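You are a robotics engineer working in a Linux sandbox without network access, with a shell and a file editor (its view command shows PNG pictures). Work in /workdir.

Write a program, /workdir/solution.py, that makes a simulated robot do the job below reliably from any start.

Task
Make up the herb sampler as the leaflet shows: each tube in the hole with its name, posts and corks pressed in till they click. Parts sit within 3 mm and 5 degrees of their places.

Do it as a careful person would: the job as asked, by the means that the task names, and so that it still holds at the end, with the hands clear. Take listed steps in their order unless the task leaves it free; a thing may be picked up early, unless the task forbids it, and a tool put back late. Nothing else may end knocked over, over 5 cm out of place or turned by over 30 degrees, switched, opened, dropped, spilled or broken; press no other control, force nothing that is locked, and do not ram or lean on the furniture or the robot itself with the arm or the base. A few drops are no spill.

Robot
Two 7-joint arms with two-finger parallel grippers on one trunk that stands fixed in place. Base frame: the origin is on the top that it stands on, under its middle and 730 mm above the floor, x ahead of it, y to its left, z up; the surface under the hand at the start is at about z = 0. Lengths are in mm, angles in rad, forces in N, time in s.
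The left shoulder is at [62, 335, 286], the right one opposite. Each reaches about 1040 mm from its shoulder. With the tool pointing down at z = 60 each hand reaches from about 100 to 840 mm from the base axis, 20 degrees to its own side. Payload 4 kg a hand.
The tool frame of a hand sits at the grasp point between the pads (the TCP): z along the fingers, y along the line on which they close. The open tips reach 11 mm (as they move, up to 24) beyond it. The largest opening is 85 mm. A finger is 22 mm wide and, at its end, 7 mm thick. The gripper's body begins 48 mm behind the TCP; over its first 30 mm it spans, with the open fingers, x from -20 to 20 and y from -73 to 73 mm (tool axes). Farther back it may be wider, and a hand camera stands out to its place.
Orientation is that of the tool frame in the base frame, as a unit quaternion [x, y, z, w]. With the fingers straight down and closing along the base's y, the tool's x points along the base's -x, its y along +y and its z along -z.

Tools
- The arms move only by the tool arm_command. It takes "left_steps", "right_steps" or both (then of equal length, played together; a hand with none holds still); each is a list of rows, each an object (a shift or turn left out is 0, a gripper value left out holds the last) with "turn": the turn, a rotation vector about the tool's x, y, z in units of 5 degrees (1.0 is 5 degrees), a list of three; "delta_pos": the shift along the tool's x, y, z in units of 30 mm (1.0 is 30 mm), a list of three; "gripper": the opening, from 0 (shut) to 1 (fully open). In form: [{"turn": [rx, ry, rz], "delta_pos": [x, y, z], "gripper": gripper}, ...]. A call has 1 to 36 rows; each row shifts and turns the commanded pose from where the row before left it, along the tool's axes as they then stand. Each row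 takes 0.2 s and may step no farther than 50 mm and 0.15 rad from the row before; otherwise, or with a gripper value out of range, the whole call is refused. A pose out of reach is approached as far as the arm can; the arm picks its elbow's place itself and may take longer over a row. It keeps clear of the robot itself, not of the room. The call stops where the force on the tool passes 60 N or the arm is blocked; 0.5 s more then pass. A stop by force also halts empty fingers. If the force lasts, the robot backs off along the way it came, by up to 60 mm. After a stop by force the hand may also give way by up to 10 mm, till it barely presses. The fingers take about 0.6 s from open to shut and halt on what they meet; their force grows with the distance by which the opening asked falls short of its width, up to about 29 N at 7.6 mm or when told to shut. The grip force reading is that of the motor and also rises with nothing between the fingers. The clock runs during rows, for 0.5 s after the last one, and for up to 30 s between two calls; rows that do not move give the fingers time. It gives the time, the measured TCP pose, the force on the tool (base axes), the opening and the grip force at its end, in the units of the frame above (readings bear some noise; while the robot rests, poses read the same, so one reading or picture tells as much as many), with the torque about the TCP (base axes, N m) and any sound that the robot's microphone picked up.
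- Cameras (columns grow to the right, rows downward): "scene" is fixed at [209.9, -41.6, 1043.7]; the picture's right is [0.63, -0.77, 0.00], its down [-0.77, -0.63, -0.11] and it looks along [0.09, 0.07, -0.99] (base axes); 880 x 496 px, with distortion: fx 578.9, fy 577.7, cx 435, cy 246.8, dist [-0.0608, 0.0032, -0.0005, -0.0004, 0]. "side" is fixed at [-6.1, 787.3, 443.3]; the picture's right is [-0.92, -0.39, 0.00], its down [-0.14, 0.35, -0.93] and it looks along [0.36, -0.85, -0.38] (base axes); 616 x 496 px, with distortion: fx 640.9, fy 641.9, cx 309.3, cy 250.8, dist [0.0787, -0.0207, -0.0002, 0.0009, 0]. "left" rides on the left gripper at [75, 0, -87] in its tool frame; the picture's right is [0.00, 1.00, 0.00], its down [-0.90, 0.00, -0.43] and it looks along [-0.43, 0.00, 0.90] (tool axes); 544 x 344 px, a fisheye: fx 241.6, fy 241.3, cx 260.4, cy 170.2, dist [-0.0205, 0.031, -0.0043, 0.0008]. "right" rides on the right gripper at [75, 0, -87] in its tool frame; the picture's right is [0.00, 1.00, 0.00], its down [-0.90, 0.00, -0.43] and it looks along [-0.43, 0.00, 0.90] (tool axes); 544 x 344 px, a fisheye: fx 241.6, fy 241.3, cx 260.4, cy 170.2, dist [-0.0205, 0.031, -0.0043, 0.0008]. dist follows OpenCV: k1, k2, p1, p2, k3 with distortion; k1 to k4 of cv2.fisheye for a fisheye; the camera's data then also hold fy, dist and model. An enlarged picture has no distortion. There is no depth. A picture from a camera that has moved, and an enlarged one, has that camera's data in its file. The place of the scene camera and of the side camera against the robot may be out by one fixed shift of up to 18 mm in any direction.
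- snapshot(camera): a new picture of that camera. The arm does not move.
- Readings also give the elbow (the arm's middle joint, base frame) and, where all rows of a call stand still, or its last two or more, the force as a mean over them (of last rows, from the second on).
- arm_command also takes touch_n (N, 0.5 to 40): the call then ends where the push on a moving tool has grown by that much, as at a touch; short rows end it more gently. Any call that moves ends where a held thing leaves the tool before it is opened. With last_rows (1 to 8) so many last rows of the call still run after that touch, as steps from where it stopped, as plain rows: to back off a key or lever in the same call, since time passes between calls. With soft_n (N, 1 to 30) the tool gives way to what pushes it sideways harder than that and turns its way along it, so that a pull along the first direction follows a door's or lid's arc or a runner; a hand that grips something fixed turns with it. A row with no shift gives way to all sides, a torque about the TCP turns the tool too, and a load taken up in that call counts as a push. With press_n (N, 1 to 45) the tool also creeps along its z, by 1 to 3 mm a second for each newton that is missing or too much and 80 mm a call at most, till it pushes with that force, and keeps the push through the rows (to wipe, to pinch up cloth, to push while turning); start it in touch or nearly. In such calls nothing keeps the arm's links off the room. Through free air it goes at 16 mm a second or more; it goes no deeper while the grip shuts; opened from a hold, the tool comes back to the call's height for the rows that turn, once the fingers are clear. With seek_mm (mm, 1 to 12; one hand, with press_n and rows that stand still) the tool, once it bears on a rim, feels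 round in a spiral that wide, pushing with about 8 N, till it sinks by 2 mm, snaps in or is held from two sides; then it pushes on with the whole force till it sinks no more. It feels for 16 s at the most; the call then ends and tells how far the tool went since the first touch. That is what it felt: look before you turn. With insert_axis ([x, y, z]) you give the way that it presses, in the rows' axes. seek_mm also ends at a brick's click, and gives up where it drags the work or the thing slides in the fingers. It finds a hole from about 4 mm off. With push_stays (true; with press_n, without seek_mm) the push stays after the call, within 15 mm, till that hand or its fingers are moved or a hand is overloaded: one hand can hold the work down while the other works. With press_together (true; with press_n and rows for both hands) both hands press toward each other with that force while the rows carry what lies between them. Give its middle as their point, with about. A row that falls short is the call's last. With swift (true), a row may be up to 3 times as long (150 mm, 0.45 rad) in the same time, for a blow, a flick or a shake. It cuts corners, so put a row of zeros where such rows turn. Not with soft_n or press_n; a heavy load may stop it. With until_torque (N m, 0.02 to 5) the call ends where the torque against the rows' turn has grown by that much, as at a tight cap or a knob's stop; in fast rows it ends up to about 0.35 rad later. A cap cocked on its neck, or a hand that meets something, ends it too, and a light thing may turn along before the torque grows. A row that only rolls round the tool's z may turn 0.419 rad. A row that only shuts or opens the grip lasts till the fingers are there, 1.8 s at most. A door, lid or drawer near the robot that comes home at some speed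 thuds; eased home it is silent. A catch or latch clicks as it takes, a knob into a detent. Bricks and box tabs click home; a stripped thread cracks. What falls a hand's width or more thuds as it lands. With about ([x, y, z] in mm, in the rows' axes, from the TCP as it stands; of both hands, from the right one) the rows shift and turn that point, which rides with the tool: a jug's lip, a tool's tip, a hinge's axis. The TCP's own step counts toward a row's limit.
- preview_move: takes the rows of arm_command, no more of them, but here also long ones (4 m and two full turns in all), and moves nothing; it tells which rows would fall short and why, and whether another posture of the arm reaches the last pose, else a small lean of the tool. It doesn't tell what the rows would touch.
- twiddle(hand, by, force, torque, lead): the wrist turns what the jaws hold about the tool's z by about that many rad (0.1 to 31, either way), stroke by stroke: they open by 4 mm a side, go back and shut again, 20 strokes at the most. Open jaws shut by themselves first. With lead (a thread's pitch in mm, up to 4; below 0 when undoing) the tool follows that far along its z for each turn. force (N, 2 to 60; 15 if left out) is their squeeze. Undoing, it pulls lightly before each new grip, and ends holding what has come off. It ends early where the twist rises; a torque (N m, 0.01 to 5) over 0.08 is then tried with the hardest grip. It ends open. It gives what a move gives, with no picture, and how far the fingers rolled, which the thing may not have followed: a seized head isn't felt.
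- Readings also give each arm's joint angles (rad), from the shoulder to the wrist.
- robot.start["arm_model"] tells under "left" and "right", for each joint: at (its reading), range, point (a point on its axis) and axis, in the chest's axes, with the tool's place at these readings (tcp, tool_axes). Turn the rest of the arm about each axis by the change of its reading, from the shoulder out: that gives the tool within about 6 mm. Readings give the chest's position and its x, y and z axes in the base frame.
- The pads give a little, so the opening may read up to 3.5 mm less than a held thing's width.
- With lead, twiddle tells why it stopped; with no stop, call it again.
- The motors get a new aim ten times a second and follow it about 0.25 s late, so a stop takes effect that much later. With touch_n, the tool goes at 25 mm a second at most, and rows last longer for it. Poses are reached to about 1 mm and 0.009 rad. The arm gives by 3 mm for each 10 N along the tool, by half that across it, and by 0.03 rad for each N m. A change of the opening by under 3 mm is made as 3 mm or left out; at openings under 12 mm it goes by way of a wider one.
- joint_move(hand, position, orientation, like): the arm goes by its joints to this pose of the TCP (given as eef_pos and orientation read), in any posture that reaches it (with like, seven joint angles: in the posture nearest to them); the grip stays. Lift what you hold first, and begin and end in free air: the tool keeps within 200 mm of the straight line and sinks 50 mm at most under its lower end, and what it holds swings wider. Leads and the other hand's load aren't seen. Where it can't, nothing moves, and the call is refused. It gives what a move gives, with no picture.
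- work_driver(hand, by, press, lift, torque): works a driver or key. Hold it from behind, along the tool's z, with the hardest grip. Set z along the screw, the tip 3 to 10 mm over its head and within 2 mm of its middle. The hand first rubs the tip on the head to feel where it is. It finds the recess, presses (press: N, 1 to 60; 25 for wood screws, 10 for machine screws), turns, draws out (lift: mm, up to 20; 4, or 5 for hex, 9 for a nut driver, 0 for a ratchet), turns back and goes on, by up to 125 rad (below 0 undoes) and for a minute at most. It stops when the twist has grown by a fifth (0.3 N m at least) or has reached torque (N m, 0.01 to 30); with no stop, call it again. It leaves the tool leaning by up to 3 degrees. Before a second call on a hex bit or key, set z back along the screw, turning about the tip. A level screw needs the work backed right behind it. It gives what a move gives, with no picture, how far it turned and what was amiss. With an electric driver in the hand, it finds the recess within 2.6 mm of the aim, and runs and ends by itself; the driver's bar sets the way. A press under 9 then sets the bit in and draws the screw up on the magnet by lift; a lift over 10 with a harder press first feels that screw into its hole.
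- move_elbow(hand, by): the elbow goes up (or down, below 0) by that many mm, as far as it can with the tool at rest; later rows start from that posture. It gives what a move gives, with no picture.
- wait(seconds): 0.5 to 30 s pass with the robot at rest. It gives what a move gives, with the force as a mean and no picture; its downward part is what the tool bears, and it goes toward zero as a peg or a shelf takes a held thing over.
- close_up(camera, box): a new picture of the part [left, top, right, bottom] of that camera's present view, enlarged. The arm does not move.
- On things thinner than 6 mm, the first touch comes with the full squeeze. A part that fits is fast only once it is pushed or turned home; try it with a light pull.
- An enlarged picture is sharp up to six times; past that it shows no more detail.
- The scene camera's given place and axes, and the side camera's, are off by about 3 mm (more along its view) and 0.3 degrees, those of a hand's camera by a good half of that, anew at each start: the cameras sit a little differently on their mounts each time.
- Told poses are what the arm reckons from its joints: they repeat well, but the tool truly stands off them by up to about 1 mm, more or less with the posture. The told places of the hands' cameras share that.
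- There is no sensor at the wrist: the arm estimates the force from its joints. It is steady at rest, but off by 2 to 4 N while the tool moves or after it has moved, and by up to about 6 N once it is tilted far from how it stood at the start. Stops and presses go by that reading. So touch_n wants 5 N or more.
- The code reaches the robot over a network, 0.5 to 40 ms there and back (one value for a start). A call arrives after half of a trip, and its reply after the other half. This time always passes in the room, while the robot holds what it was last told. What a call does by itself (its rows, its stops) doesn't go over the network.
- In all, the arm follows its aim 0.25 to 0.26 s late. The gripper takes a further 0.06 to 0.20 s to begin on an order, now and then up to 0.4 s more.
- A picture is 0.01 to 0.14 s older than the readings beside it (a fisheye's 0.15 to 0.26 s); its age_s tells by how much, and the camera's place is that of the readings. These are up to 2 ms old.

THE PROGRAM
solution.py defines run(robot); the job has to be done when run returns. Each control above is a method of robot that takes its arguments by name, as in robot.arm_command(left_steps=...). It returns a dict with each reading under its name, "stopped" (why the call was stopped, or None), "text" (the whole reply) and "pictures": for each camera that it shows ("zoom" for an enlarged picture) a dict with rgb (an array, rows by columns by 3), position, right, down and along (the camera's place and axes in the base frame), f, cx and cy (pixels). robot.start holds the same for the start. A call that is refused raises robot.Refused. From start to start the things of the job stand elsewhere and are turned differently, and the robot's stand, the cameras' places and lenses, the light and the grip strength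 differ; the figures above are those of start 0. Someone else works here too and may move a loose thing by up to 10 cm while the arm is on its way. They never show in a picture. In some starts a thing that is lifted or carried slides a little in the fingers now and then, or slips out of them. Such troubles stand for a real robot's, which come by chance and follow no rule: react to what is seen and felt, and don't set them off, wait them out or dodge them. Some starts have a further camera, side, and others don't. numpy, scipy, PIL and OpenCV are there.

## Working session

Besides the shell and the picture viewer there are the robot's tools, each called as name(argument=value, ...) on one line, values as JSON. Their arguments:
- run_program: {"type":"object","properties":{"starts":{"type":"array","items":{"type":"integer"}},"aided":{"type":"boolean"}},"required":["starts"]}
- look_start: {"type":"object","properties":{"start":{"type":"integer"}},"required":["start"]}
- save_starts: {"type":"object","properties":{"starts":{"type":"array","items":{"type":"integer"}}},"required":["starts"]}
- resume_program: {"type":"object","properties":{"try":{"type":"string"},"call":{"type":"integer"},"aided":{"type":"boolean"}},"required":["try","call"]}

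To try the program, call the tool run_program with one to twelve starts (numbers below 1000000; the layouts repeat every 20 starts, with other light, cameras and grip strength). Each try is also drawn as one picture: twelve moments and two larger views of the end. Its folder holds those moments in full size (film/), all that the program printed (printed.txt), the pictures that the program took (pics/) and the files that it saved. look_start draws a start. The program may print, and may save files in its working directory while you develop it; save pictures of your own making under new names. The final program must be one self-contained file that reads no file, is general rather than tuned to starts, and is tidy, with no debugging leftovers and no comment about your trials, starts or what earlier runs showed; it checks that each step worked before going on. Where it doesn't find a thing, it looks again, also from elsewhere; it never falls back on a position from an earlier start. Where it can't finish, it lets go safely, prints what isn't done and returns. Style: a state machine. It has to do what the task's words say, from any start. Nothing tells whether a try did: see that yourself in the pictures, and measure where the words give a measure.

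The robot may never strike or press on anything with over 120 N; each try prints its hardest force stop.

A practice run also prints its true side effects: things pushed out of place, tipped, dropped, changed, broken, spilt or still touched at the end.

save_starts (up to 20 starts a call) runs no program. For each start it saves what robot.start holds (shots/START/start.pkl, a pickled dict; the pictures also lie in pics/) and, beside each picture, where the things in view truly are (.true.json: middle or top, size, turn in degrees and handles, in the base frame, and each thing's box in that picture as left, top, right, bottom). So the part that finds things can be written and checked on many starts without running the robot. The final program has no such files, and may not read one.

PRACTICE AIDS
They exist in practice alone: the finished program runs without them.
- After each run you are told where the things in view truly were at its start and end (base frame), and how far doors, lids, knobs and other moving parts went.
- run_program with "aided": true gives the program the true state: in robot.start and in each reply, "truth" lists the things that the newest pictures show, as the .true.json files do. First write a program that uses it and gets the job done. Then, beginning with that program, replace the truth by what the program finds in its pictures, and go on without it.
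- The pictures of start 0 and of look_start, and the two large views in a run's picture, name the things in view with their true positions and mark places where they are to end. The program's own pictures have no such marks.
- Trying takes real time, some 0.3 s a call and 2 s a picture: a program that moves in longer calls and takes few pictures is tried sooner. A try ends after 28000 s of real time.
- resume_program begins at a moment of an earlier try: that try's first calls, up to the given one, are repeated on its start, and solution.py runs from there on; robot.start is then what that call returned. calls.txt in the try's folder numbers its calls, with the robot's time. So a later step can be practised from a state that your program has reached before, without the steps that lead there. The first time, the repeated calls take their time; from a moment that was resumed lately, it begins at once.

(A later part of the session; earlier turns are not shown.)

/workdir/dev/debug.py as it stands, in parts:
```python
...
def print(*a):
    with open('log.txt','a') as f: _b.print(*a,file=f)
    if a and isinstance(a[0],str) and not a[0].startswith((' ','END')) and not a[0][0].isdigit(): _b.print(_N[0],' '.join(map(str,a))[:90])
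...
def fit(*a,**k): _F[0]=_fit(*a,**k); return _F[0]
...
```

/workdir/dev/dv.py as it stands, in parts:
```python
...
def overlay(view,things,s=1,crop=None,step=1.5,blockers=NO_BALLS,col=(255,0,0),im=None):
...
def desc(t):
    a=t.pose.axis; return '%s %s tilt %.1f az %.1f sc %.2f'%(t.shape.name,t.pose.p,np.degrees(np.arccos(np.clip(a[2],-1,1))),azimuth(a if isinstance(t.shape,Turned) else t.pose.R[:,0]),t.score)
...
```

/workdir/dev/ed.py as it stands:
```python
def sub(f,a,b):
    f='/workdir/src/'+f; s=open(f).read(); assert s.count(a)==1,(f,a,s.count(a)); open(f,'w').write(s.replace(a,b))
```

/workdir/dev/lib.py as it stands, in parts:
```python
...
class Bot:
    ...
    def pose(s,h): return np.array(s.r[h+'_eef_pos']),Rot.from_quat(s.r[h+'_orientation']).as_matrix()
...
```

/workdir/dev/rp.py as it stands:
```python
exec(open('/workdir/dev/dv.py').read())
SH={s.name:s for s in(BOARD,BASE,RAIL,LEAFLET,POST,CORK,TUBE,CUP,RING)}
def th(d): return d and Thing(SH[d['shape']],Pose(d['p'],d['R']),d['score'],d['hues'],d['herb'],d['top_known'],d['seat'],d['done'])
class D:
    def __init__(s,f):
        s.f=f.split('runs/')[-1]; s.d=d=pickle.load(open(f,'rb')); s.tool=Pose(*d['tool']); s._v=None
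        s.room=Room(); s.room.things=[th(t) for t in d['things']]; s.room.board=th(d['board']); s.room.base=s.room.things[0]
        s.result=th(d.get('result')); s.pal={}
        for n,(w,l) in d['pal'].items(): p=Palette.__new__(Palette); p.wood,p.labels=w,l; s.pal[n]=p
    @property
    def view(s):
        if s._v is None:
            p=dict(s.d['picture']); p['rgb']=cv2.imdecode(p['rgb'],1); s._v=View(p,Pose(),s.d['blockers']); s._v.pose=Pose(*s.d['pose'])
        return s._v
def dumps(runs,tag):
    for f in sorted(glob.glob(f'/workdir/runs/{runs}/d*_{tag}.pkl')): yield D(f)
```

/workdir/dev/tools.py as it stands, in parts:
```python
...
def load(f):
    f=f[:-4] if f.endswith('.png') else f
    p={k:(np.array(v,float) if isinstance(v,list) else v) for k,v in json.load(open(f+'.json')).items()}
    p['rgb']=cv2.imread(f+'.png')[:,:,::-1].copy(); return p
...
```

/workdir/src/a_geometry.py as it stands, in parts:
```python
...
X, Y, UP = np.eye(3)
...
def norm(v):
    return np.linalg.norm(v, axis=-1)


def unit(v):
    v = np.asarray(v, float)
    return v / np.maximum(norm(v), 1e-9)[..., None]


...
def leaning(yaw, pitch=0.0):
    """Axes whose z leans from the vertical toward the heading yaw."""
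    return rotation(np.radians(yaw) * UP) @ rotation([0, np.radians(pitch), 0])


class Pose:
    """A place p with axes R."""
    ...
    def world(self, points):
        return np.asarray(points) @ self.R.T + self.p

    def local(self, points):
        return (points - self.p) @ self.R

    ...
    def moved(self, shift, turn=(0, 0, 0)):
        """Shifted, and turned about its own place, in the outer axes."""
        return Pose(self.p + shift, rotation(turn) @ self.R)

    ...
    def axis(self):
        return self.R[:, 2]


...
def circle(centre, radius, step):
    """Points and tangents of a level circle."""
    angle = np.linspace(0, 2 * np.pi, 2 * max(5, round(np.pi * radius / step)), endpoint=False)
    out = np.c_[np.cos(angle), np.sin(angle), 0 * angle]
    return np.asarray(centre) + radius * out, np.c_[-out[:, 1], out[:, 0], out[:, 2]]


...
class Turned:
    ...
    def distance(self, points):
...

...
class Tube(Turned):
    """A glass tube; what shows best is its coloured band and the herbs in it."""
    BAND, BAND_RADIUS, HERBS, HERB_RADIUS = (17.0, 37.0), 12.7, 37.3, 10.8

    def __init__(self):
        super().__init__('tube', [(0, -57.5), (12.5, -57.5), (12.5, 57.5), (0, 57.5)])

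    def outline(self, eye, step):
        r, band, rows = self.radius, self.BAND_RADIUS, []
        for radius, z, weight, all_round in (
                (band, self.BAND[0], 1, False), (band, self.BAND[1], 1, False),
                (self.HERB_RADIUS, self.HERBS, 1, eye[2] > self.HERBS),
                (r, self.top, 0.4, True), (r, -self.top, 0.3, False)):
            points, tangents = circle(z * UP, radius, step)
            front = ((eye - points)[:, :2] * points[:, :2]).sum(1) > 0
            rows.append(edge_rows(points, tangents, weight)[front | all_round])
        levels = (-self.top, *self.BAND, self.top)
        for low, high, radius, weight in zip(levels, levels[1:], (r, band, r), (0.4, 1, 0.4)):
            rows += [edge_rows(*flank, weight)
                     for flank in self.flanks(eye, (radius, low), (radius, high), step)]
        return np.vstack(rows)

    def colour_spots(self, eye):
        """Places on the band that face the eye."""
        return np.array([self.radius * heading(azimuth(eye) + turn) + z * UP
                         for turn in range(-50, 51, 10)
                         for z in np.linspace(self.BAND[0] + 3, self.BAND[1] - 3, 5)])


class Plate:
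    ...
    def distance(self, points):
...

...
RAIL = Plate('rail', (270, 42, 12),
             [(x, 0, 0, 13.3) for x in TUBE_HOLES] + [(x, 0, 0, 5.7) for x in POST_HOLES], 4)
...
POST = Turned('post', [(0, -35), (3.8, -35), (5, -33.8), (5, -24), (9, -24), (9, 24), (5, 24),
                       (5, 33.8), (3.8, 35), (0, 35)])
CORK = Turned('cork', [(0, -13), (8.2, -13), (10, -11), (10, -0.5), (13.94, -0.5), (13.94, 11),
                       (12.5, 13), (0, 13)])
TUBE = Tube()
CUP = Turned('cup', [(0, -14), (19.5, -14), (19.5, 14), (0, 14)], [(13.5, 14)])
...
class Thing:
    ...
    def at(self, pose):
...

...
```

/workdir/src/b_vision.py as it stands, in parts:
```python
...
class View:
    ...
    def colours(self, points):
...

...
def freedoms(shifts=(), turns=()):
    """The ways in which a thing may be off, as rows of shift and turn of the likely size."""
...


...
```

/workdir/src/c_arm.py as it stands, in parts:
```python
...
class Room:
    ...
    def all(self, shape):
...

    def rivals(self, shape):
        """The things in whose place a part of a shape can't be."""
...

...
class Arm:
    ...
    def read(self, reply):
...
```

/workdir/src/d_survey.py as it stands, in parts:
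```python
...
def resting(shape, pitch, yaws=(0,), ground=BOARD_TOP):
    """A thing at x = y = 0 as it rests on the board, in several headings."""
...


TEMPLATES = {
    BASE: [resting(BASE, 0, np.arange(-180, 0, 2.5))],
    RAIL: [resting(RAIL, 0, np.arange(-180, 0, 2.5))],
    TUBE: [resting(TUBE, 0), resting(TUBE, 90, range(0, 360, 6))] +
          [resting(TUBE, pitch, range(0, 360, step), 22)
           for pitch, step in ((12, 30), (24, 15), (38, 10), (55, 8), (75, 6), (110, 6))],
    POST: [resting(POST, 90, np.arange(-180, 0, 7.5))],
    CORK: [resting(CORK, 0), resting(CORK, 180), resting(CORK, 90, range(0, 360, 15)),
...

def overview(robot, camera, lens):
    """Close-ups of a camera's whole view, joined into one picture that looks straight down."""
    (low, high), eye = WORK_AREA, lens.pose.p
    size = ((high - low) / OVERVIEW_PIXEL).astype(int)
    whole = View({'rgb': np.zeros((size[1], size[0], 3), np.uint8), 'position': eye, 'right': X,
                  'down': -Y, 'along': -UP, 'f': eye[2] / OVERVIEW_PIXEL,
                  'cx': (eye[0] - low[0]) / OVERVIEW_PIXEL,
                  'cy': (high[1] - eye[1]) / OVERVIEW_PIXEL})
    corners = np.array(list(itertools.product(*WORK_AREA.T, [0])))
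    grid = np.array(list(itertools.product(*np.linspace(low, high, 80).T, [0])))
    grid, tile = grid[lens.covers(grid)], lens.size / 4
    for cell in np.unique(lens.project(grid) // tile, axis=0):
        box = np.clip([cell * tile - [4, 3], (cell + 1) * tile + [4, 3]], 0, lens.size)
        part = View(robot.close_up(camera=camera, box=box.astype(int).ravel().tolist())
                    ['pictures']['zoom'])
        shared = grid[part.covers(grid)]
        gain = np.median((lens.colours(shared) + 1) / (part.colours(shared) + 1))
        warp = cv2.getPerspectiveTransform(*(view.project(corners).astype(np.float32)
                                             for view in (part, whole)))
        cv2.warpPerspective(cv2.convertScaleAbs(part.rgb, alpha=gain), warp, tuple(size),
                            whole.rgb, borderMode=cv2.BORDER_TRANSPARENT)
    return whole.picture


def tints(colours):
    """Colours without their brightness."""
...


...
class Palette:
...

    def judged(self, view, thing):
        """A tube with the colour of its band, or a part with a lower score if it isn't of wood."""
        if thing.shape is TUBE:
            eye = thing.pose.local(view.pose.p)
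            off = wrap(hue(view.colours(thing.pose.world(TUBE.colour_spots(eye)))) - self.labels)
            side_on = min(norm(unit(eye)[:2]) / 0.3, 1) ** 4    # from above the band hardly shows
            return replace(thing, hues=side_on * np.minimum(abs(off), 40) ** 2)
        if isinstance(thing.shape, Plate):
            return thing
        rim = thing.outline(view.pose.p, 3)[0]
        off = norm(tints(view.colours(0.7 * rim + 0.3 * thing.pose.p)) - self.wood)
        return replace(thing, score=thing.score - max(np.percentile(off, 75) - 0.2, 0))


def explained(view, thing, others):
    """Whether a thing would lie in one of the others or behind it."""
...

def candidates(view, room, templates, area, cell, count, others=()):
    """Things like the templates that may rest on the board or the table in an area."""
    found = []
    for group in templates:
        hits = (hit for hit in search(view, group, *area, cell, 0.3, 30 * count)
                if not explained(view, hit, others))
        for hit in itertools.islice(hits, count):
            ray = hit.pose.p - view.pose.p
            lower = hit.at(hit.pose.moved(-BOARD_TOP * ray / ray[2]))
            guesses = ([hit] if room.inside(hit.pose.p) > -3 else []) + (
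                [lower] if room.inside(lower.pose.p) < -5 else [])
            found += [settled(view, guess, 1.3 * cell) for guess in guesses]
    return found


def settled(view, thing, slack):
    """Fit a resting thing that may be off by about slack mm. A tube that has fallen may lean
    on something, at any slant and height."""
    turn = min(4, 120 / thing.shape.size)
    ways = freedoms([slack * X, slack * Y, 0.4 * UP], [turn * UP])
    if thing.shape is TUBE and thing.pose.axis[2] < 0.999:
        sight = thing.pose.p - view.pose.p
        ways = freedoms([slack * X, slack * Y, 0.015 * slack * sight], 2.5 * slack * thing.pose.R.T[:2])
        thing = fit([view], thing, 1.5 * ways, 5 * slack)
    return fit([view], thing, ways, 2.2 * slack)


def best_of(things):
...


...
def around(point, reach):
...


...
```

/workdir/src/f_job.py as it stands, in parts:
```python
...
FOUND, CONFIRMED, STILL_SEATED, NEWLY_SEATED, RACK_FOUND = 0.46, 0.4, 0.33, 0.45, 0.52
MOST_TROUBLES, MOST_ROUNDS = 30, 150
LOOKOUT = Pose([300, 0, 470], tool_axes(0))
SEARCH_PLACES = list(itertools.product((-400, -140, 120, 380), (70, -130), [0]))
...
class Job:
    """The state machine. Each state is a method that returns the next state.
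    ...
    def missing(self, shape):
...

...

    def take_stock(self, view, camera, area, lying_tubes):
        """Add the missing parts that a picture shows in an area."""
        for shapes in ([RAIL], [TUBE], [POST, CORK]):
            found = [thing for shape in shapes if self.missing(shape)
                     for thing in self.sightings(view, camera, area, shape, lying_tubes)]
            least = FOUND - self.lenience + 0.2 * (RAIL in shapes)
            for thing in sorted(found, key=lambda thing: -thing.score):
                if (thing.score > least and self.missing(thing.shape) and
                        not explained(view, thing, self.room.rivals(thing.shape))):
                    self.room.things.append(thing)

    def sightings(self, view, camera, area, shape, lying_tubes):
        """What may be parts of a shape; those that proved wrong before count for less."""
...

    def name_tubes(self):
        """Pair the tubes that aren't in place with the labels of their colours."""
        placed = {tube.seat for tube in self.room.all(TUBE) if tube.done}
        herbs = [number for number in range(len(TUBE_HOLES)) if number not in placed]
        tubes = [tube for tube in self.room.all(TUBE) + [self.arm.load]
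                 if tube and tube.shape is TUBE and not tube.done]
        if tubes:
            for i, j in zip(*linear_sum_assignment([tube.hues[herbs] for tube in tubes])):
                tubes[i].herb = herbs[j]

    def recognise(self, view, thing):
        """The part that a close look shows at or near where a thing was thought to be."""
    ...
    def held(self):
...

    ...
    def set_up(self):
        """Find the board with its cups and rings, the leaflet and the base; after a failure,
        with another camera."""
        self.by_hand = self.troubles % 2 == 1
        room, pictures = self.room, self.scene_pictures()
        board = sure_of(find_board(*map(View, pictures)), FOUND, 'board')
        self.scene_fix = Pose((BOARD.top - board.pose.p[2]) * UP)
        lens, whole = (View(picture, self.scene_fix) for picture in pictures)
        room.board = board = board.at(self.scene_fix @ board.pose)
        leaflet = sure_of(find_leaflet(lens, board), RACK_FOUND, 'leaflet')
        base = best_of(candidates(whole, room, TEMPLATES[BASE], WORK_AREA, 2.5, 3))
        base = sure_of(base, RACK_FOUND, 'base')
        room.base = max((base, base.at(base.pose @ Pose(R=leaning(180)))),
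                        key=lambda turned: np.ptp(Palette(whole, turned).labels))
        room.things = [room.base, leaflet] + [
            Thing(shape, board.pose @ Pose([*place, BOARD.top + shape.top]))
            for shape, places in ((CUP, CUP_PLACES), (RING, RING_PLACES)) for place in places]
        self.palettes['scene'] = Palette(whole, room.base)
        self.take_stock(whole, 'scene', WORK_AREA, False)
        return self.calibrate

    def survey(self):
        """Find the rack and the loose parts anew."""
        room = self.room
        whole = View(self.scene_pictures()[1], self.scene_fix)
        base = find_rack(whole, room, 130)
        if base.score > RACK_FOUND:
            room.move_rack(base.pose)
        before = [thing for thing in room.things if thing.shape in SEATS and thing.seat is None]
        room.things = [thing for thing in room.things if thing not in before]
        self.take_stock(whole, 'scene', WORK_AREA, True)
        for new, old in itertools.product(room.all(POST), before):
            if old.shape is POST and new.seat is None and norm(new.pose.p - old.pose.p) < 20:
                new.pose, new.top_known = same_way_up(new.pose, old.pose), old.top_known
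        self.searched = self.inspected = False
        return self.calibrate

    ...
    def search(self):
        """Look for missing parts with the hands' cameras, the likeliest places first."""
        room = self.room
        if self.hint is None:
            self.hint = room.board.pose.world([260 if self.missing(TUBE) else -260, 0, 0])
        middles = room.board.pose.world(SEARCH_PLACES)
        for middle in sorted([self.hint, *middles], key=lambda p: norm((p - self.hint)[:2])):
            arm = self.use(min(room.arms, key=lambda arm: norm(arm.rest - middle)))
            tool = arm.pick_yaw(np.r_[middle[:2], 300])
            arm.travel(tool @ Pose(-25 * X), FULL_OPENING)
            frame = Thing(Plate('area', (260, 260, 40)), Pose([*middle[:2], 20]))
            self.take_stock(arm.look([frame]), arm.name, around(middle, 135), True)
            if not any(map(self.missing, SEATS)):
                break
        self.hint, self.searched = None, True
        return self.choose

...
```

View /workdir/pics/a.png

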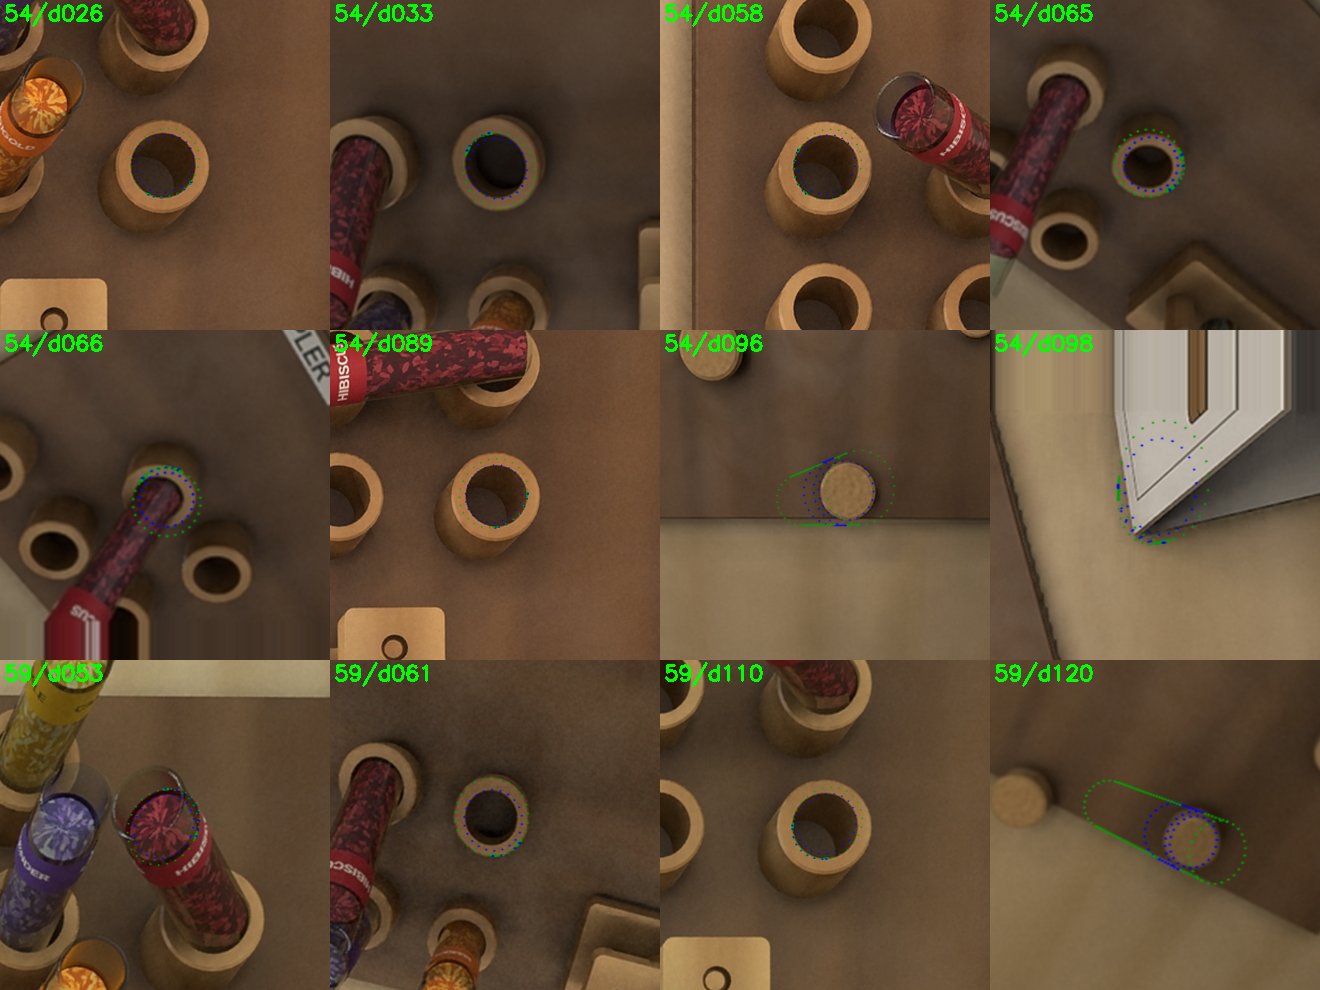

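```bash
cd /workdir; cat > /tmp/t13.py <<'E'
exec(open('/workdir/dev/rp.py').read())
rng=np.random.default_rng(0)
CORE=np.vstack([circle(z*UP,6,4)[0] for z in(-15,0,15,25,35)])
def feats(pal,v,t):
    c=v.colours(t.pose.world(CORE)); T=tints(c); w=pal.wood
    along=T@w/(w@w); off=norm(T-along[:,None]*w)
    return along,off
real={k:[] for k in range(5)}; fake=[]
for tag in('stock','seen'):
 for d in dumps('03[2-6]_*',tag):
    if tag=='stock' and 'd001' not in d.f: continue
    if tag=='seen' and d.result.shape is not TUBE: continue
    pal=d.pal['scene' if tag=='stock' else d.d['arm']]; v=d.view
    for t in (d.room.all(TUBE) if tag=='stock' else [d.result]):
        if np.ndim(t.hues) and ('036' in d.f or t.score>.55):
            a,o=feats(pal,v,t); real[int(np.argmin(t.hues))].append((np.median(a),np.median(o),norm(pal.wood)))
    if tag=='stock':
        for _ in range(150):
            t=Thing(TUBE,Pose([rng.uniform(150,500),rng.uniform(-400,400),40],leaning(rng.uniform(0,360),rng.uniform(0,90))))
            if all(u.distance(t.pose.p)>70 for u in d.room.all(TUBE)): a,o=feats(pal,v,t); fake.append((np.median(a),np.median(o)))
import matplotlib
E
sed -i '/import matplotlib/d' /tmp/t13.py; cat >> /tmp/t13.py <<'E'
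for k,r in real.items(): print(k,len(r),*np.percentile(r,[0,5,50,100],axis=0).T)
print(len(fake),*np.percentile(fake,[0,1,50,95,99,100],axis=0).T)
E
python3 /tmp/t13.py
```

```text
0 47 [0.4  0.58 0.75 0.85] [0.12 0.22 0.26 0.28] [0.33 0.37 0.43 0.52]
1 45 [1.4  1.57 1.95 2.56] [0.12 0.14 0.2  0.26] [0.33 0.37 0.43 0.52]
2 47 [-0.51  1.06  1.24  1.48] [0.17 0.3  0.35 0.43] [0.33 0.37 0.43 0.52]
3 40 [-0.82 -0.48 -0.21  0.05] [0.13 0.13 0.16 0.21] [0.33 0.37 0.43 0.52]
4 49 [1.34 1.98 2.36 2.82] [0.04 0.04 0.05 0.14] [0.33 0.37 0.43 0.52]
2865 [-0.01  0.16  0.78  1.03  1.11  1.42] [0.   0.   0.01 0.05 0.06 0.25]
```

```bash
cd /workdir; python3 - <<'E'
exec(open('dev/ed.py').read())
sub('d_survey.py','''        sight = thing.pose.p - view.pose.p
        ways = freedoms([slack * X, slack * Y, 0.015 * slack * sight], 2.5 * slack * thing.pose.R.T[:2])
        thing = fit([view], thing, 1.5 * ways, 5 * slack)
''','''        ways = slack * freedoms([X, Y, 3 * unit(thing.pose.p - view.pose.p)],
                                1.5 * thing.pose.R.T[:2])
        thing = fit([view], thing, ways, 3.5 * slack)
        ways, slack = 0.5 * ways, 0.5 * slack
''')
sub('d_survey.py','''def candidates(view, room, templates, area, cell, count, others=()):''','''def candidates(view, room, templates, area, cell, count, plausible=None):''')
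sub('d_survey.py','''        hits = (hit for hit in search(view, group, *area, cell, 0.3, 30 * count)
                if not explained(view, hit, others))
        for hit in itertools.islice(hits, count):
''','''        hits = filter(plausible, search(view, group, *area, cell, 0.3, 40 * count))
        for hit in itertools.islice(hits, count):
''')
sub('d_survey.py','''    def judged(self, view, thing):
''','''    def has_herbs(self, view, tube):
        """Whether the inside of a tube is of another hue than wood, or of a much fuller one."""
        colours = tints(view.colours(tube.pose.world(TUBE.CORE)))
        fullness = colours @ self.wood / (self.wood @ self.wood)
        return np.mean((fullness > 1.3) | (norm(colours - np.outer(fullness, self.wood)) > 0.1)) > 0.5

    def judged(self, view, thing):
''')
sub('a_geometry.py','''HERB_RADIUS = (17.0, 37.0), 12.7, 37.3, 10.8
''','''HERB_RADIUS = (17.0, 37.0), 12.7, 37.3, 10.8
    CORE = np.vstack([circle(z * UP, 6, 4)[0] for z in (-15, 0, 15, 25, 35)])
''')
E
cat > /tmp/t12.py <<'E'
exec(open('/workdir/dev/rp.py').read())
ims=[]
for f in '54/d026 54/d033 54/d058 54/d065 54/d066 54/d089 54/d096 54/d100 59/d053 59/d061 59/d110 59/d121'.split():
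    d=D(f'/workdir/runs/035_start{f}_stock.pkl'); room=d.room; v=d.view; cam,area,_=d.d['args']; pal=d.pal[cam]
    room.things=[t for t in room.things if t.shape is not TUBE or t.seat is not None or min(norm((t.pose.p-c.pose.p)[:2]) for c in room.all(CUP))<5]
    t0=time.process_time(); ok=lambda h:pal.has_herbs(v,h) and not explained(v,h,room.rivals(TUBE))
    c=candidates(v,room,TEMPLATES[TUBE],area,2.4,3,ok); c=sorted(filter(ok,c),key=lambda t:-t.score)
    print(f,cam,'%.1fs'%(time.process_time()-t0),len(room.all(TUBE)),len(c))
    if not c: continue
    far=[t for t in c if norm((t.pose.p-c[0].pose.p)[:2])>40]
    for t in c[:3]+far[:1]: print('    ',desc(t))
    ims.append(cv2.putText(cv2.resize(overlay(v,c[:1],2,crop=75,step=3),(330,330)),f,(4,20),0,.7,(0,255,0),2))
ims=(ims+[0*ims[0]]*12)[:12]
cv2.imwrite('/workdir/pics/a.png',np.vstack([np.hstack(ims[k:k+4]) for k in(0,4,8)]))
E
python3 /tmp/t12.py
```

```text
54/d026 scene 19.9s 3 23
     tube [319.97 226.9   74.77] tilt 25.0 az -134.1 sc 0.71
     tube [249.36 281.27  83.13] tilt 24.5 az -120.0 sc 0.69
     tube [253.41 294.44  95.94] tilt 12.3 az -128.4 sc 0.57
     tube [249.36 281.27  83.13] tilt 24.5 az -120.0 sc 0.69
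54/d033 left 15.3s 3 23
     tube [337.   289.87  78.89] tilt 21.9 az -75.6 sc 0.67
     tube [277.73 284.07  81.75] tilt 22.8 az -54.7 sc 0.60
     tube [307.17 299.06  82.04] tilt 33.3 az 175.9 sc 0.55
     tube [277.73 284.07  81.75] tilt 22.8 az -54.7 sc 0.60
54/d058 scene 19.9s 4 21
     tube [319.89 226.73  75.13] tilt 25.0 az -134.1 sc 0.70
     tube [251.42 340.17  79.75] tilt 27.5 az -118.2 sc 0.70
     tube [301.06 292.08  83.59] tilt 35.7 az -167.0 sc 0.66
     tube [251.42 340.17  79.75] tilt 27.5 az -118.2 sc 0.70
54/d065 left 15.1s 4 20
     tube [357.43 257.97  91.17] tilt 29.9 az 48.0 sc 0.79
     tube [344.65 306.2   72.64] tilt 24.1 az 29.2 sc 0.76
     tube [340.46 248.39  65.1 ] tilt 32.8 az 43.9 sc 0.76
     tube [344.65 306.2   72.64] tilt 24.1 az 29.2 sc 0.76
54/d066 left 16.0s 4 18
     tube [349.69 311.19  69.79] tilt 32.6 az 52.1 sc 0.71
     tube [339.45 316.54  65.52] tilt 36.9 az 42.1 sc 0.56
     tube [315.61 291.22  39.28] tilt 59.8 az 35.7 sc 0.49
54/d089 scene 20.8s 4 23
     tube [320.01 226.79  74.89] tilt 25.0 az -134.1 sc 0.71
     tube [252.25 341.42  77.41] tilt 27.7 az -118.6 sc 0.70
     tube [281.9  292.31  50.87] tilt 87.3 az -170.4 sc 0.62
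     tube [252.25 341.42  77.41] tilt 27.7 az -118.6 sc 0.70
54/d096 right 14.2s 4 0
54/d100 right 13.8s 4 0
59/d053 scene 20.2s 4 23
     tube [314.66 217.27  94.66] tilt 26.2 az -130.1 sc 0.68
     tube [306.55 295.71  86.78] tilt 29.3 az -172.2 sc 0.64
     tube [292.93 306.15  99.58] tilt 34.3 az -110.6 sc 0.60
     tube [306.55 295.71  86.78] tilt 29.3 az -172.2 sc 0.64
59/d061 left 16.3s 4 17
     tube [304.38 297.34  79.17] tilt 29.4 az -173.2 sc 0.60
     tube [338.65 283.06 106.84] tilt 9.7 az -74.0 sc 0.59
     tube [292.88 299.29  80.6 ] tilt 14.1 az -57.8 sc 0.54
     tube [284.56 335.17  67.55] tilt 0.0 az 0.0 sc 0.38
59/d110 scene 21.0s 4 21
     tube [322.36 228.16  69.52] tilt 27.2 az -126.5 sc 0.69
     tube [292.   293.88 103.55] tilt 29.6 az -118.9 sc 0.65
     tube [327.53 291.4   56.55] tilt 31.3 az -125.5 sc 0.59
     tube [292.   293.88 103.55] tilt 29.6 az -118.9 sc 0.65
59/d121 right 13.6s 4 0
```

View /workdir/pics/a.png

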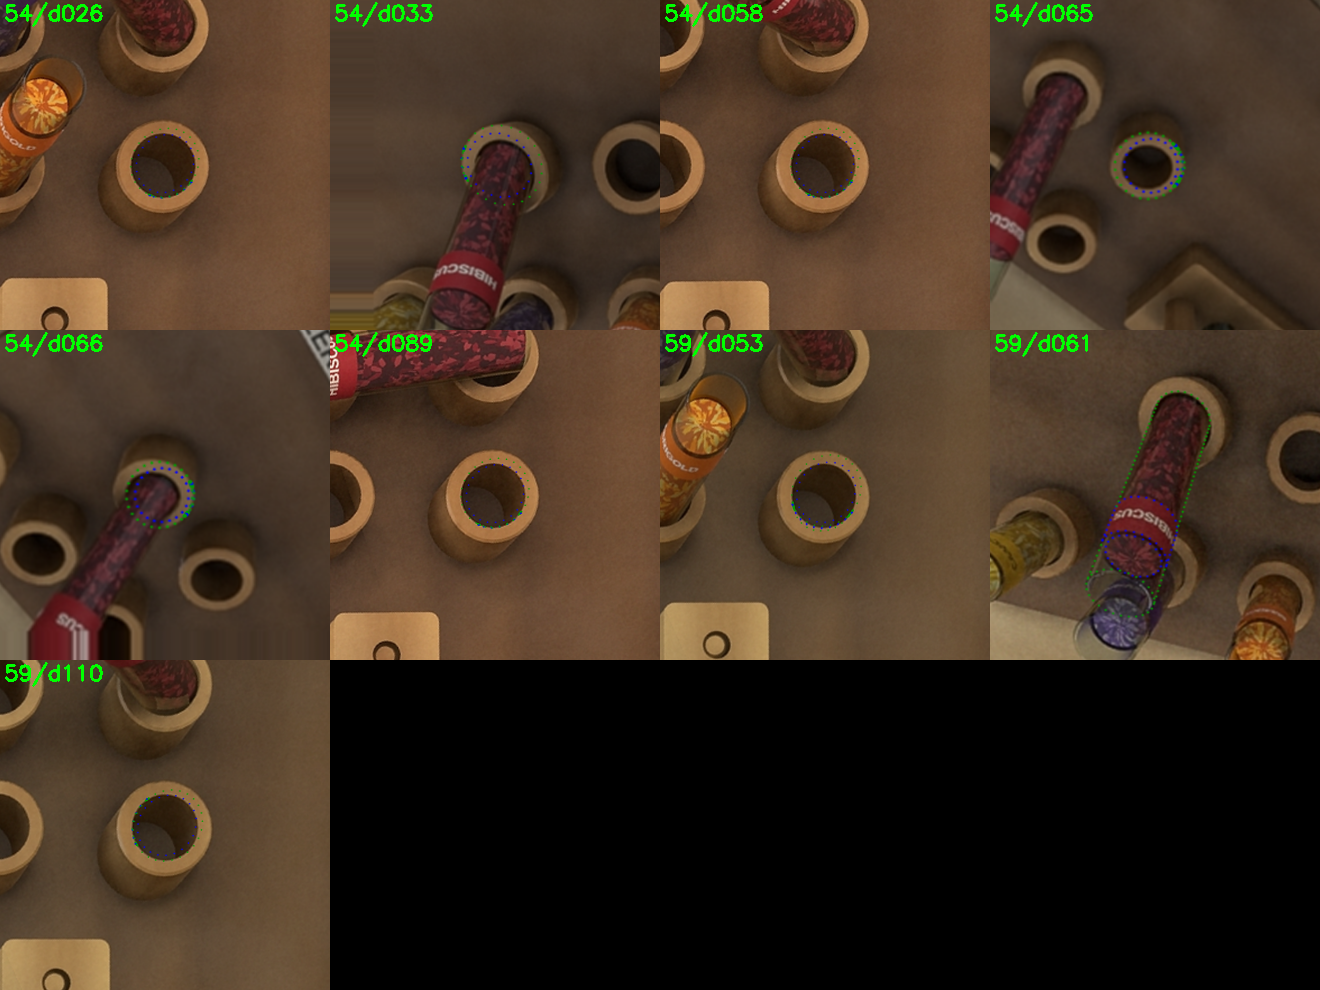

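```bash
cd /workdir; python3 - <<'E'
exec(open('dev/ed.py').read())
sub('d_survey.py','''    def has_herbs(self, view, tube):
        """Whether the inside of a tube is of another hue than wood, or of a much fuller one."""
        colours = tints(view.colours(tube.pose.world(TUBE.CORE)))
        fullness = colours @ self.wood / (self.wood @ self.wood)
        return np.mean((fullness > 1.3) | (norm(colours - np.outer(fullness, self.wood)) > 0.1)) > 0.5
''','''    def shows_herbs(self, view, tube):
        """Whether a fallen tube is seen from its side, and what is in it has another hue than
        wood, or a much fuller one."""
        colours = tints(view.colours(tube.pose.world(TUBE.CORE)))
        fullness = colours @ self.wood / (self.wood @ self.wood)
        herbal = (fullness > 1.3) | (norm(colours - np.outer(fullness, self.wood)) > 0.1)
        return herbal.mean() > 0.5 and abs(unit(tube.pose.local(view.pose.p))[2]) < 0.94
''')
sub('d_survey.py','''    TUBE: [resting(TUBE, 0), resting(TUBE, 90, range(0, 360, 6))] +
          [resting(TUBE, pitch, range(0, 360, step), 22)
           for pitch, step in ((12, 30), (24, 15), (38, 10), (55, 8), (75, 6), (110, 6))],
''','''    TUBE: [resting(TUBE, 0)],
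''')
sub('d_survey.py','''

def overview(''','''FALLEN_TUBES = [resting(TUBE, 90, range(0, 360, 6))] + [
    resting(TUBE, pitch, range(0, 360, step), 22)
    for pitch, step in ((14, 30), (30, 15), (48, 10), (70, 8), (110, 8))]


def is_fallen(thing):
    return thing.shape is TUBE and thing.pose.axis[2] < 0.999


def overview(''')
sub('d_survey.py','''    if thing.shape is TUBE and thing.pose.axis[2] < 0.999:
''','''    if is_fallen(thing):
''')
s=open('src/f_job.py').read()
a=s.index('    def take_stock('); b=s.index('    def name_tubes(')
s=s[:a]+'''    def sightings(self, view, camera, templates, area, cell, count, but=None):
        """What may be parts like the templates, other than the things that are known."""
        palette, shape = self.palettes[camera], templates[0][0].shape
        others = [thing for thing in self.room.rivals(shape) if thing is not but]

        def plausible(thing):
            return ((not is_fallen(thing) or palette.shows_herbs(view, thing)) and
                    not explained(view, thing, others))
        found = candidates(view, self.room, templates, area, cell, count, plausible)
        return [palette.judged(view, thing) for thing in filter(plausible, found)]

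    def take_stock(self, view, camera, area):
        """Add the missing parts that a picture shows in an area."""
        room = self.room
        for kinds, cell, least in STOCKTAKING:
            found = [thing for shape, templates in kinds if self.missing(shape)
                     for thing in self.sightings(view, camera, templates, area, cell,
                                                 self.missing(shape) + 5)]
            for thing in found:
                thing.score -= 0.12 * sum(norm(doubt.pose.p - thing.pose.p) < 12
                                          for doubt in self.doubts if doubt.shape is thing.shape)
            for thing in sorted(found, key=lambda thing: -thing.score):
                if (thing.score > least - self.lenience and self.missing(thing.shape) and
                        not explained(view, thing, room.rivals(thing.shape))):
                    room.things.append(thing)

'''+s[b:]
open('src/f_job.py','w').write(s)
E
sed -n '/def recognise/,/def held/p' src/f_job.py; python3 - <<'E'
import pickle,glob,numpy as np
s=[]
for f in glob.glob('/workdir/runs/03[2-6]*/d001_stock.pkl'):
    s+=[t['score'] for t in pickle.load(open(f,'rb'))['things'] if t['shape']=='tube']
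print(len(s),np.percentile(s,[0,2,10,50,100]))
E
```

```text
    def recognise(self, view, thing):
        """The part that a close look shows at or near where a thing was thought to be."""
        shape = thing.shape
        turn = min(4, 150 / shape.size)
        ways = freedoms([2.5 * X, 2.5 * Y, 0.4 * UP], [turn * UP])
        guesses = [fit([view], thing, ways, 6)]
        if thing.seat is None and (shape is CORK or guesses[0].score < 0.6):
            others = [other for other in self.room.things
                      if other is not thing and other.shape is not CUP]
            guesses += candidates(view, self.room, TEMPLATES[shape], around(thing.pose.p, 22),
                                  max(0.8, shape.size / 80), 2, others)
        ways = freedoms([X, Y, 0.4 * UP], [0.5 * turn * UP])
        return best_of(self.palettes[self.arm.name].judged(view, fit([view], guess, ways, 2))
                       for guess in guesses)

    def held(self):
115 [0.52556517 0.53667617 0.57207182 0.6273441  0.6935105 ]
```

```bash
cd /workdir; python3 - <<'E'
exec(open('dev/ed.py').read())
s=open('src/f_job.py').read()
a=s.index('    def recognise('); b=s.index('    def held(')
s=s[:a]+'''    def recognise(self, view, thing):
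        """The part that a close look shows at or near where a thing was thought to be."""
        shape, camera = thing.shape, self.arm.name
        guesses = [settled(view, thing.at(thing.pose.moved(lift * UP)), 2.6)
                   for lift in ((0, -12, 12) if is_fallen(thing) else (0,))]
        if thing.seat is None and (shape is CORK or best_of(guesses).score < 0.55):
            templates = TEMPLATES[shape] + FALLEN_TUBES * (shape is TUBE)
            guesses += self.sightings(view, camera, templates, around(thing.pose.p, 22),
                                      max(0.8, shape.size / 55), 2, thing)
        return best_of(self.palettes[camera].judged(view, settled(view, guess, 1))
                       for guess in guesses)

'''+s[b:]
s=s.replace("WORK_AREA, False)","WORK_AREA)").replace("WORK_AREA, True)","WORK_AREA)").replace("around(middle, 135), True)","around(middle, 135))")
open('src/f_job.py','w').write(s)
sub('f_job.py','''        for kinds, cell, least in STOCKTAKING:
            found = [thing for shape, templates in kinds if self.missing(shape)
                     for thing in self.sightings(view, camera, templates, area, cell,
                                                 self.missing(shape) + 5)]
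''','''        for kinds, cell, least in STOCKTAKING:
            counts = [self.missing(templates[0][0].shape) for templates in kinds]
            found = [thing for templates, count in zip(kinds, counts) if count
                     for thing in self.sightings(view, camera, templates, area, cell, count + 4)]
''')
sub('f_job.py','''LOOKOUT =''','''# What is looked for, round by round: the kinds of parts, the grid of the search, the least score.
STOCKTAKING = (([TEMPLATES[RAIL]], 2.5, FOUND + 0.2), ([TEMPLATES[TUBE]], 1.2, FOUND + 0.06),
               ([TEMPLATES[TUBE] + FALLEN_TUBES], 2.4, FOUND),
               ([TEMPLATES[POST], TEMPLATES[CORK]], 1.2, FOUND))
LOOKOUT =''')
sub('d_survey.py','''            return replace(thing, hues=side_on * np.minimum(abs(off), 40) ** 2)
''','''            return replace(thing, score=thing.score - 0.04 * is_fallen(thing),
                           hues=side_on * np.minimum(abs(off), 40) ** 2)
''')
E
cat > /tmp/t12.py <<'E'
exec(open('/workdir/dev/rp.py').read())
from types import SimpleNamespace as NS
def job_of(d):
    j=Job.__new__(Job); j.room=d.room; j.palettes=d.pal; j.doubts=[]; j.lenience=0; j.arm=NS(name=d.d['arm']); return j
ims=[]
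for f in '54/d026 54/d033 54/d058 54/d065 54/d089 59/d053 59/d061 59/d110'.split():
    d=D(f'/workdir/runs/035_start{f}_stock.pkl'); room=d.room; v=d.view; cam,area,_=d.d['args']; j=job_of(d)
    room.things=[t for t in room.things if t.shape is not TUBE or t.seat is not None]; n=len(room.things)
    t0=time.process_time(); j.take_stock(v,cam,area); c=[t for t in room.things[n:] if t.shape is TUBE]
    print(f,cam,'%.1fs'%(time.process_time()-t0))
    for t in c: print('    ',desc(t),np.argmin(t.hues))
    if c: ims.append(cv2.putText(cv2.resize(overlay(v,c[::-1],2,crop=95,step=3),(380,380)),f,(4,20),0,.7,(0,255,0),2))
ims=(ims+[0*ims[0]]*12)[:8]
cv2.imwrite('/workdir/pics/a.png',np.vstack([np.hstack(ims[k:k+4]) for k in(0,4)]))
E
python3 /tmp/t12.py
```

```text
54/d026 scene 17.3s
     tube [260.59 359.55  67.51] tilt 0.0 az 0.0 sc 0.70 4
     tube [260.74 239.48  67.61] tilt 0.0 az 0.0 sc 0.67 4
     tube [305.15 299.52  83.37] tilt 29.9 az -179.2 sc 0.63 2
     tube [255.42 299.42  67.51] tilt 0.0 az 0.0 sc 0.48 3
54/d033 left 12.4s
     tube [260.58 239.59  67.54] tilt 0.0 az 0.0 sc 0.61 4
     tube [304.66 301.28  79.41] tilt 29.6 az -179.6 sc 0.55 2
     tube [254.72 299.51  67.64] tilt 0.0 az 0.0 sc 0.48 3
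54/d058 scene 15.3s
54/d065 left 10.6s
54/d089 scene 15.6s
     tube [281.38 291.5   52.82] tilt 87.1 az -170.4 sc 0.58 2
59/d053 scene 21.1s
     tube [262.87 360.49  67.55] tilt 0.0 az 0.0 sc 0.67 1
     tube [262.71 240.35  67.57] tilt 0.0 az 0.0 sc 0.65 4
     tube [306.54 295.7   86.82] tilt 29.3 az -172.2 sc 0.61 2
     tube [258.27 299.99  67.52] tilt 0.0 az 0.0 sc 0.51 3
59/d061 left 14.1s
     tube [259.98 238.91  67.56] tilt 0.0 az 0.0 sc 0.58 4
     tube [304.36 297.35  79.  ] tilt 29.4 az -173.3 sc 0.56 2
59/d110 scene 19.6s
```

View /workdir/pics/a.png

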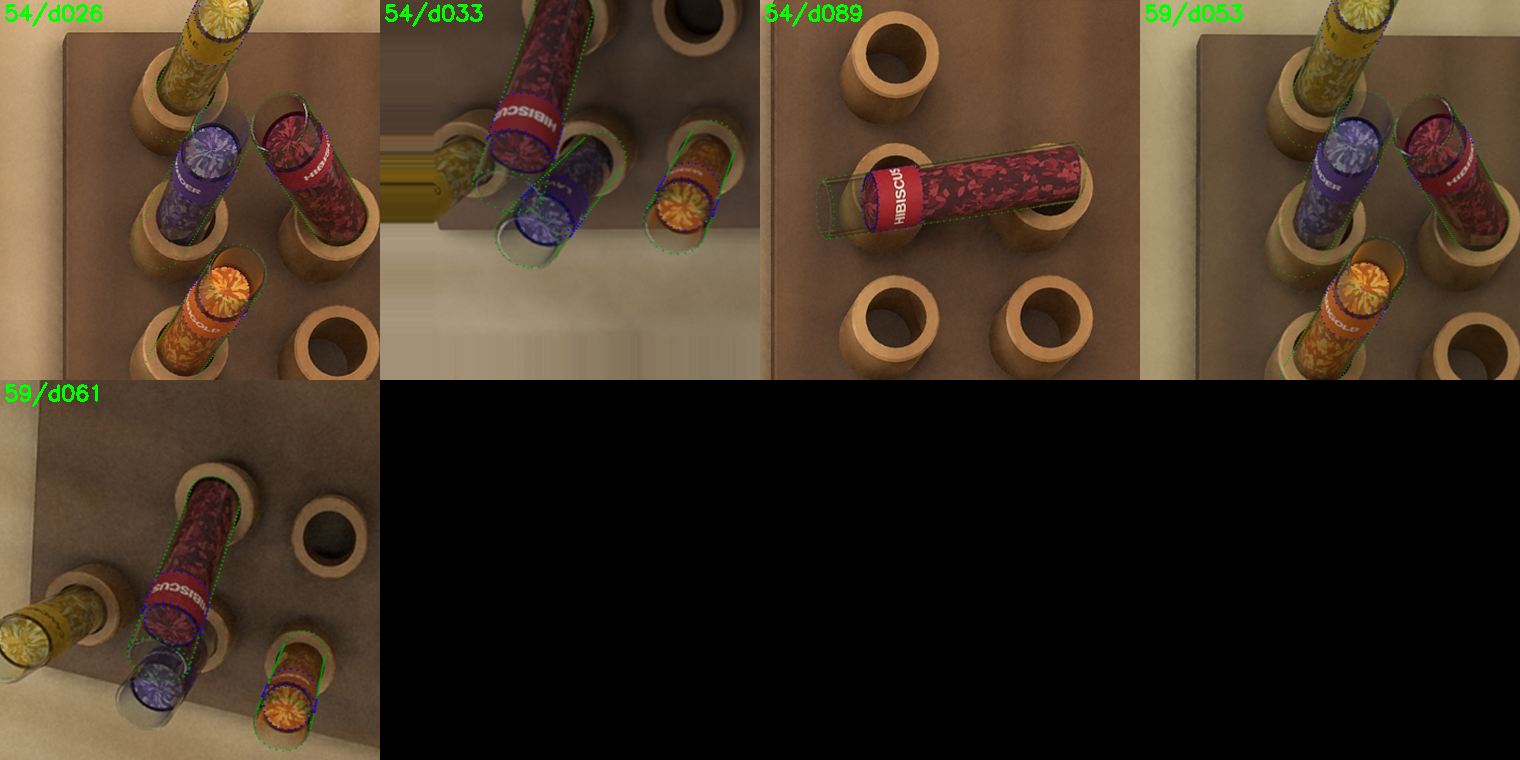

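```bash
cd /workdir && wc -l src/*.py && awk 'length>100 {print FILENAME": "FNR}' src/*.py; cat dev/build.sh; ls; ls dev
```

```text
  279 src/a_geometry.py
  249 src/b_vision.py
  469 src/c_arm.py
  214 src/d_survey.py
  192 src/e_plan.py
  502 src/f_job.py
 1905 total
#!/bin/bash
cd /workdir; if [ "$1" = final ]; then cat src/[a-z]_*.py > solution.py; else cat src/[a-z]_*.py dev/debug.py > solution.py; fi; python3 -m py_compile solution.py && (python3 -m pyflakes solution.py 2>/dev/null; wc -l solution.py)
__pycache__
dev
mont.py
pics
runs
shots
solution.py
src
start0
tab.py
arms.py
build.sh
collect.py
collect2.py
cover.py
debug.py
dv.py
e1.py
e2.py
ed.py
inject.py
kin.py
ks.sh
ksim.py
last.sh
lib.py
loads.py
meas.py
model.py
pokes.py
rp.py
setup.py
t1.py
t10.py
t11.py
t12.py
t13.py
t14.py
t15.py
t16.py
t17.py
t18.py
t2.py
t3.py
t4.py
t5.py
t6.py
t7.py
t8.py
t9.py
tools.py
vv.sh
```

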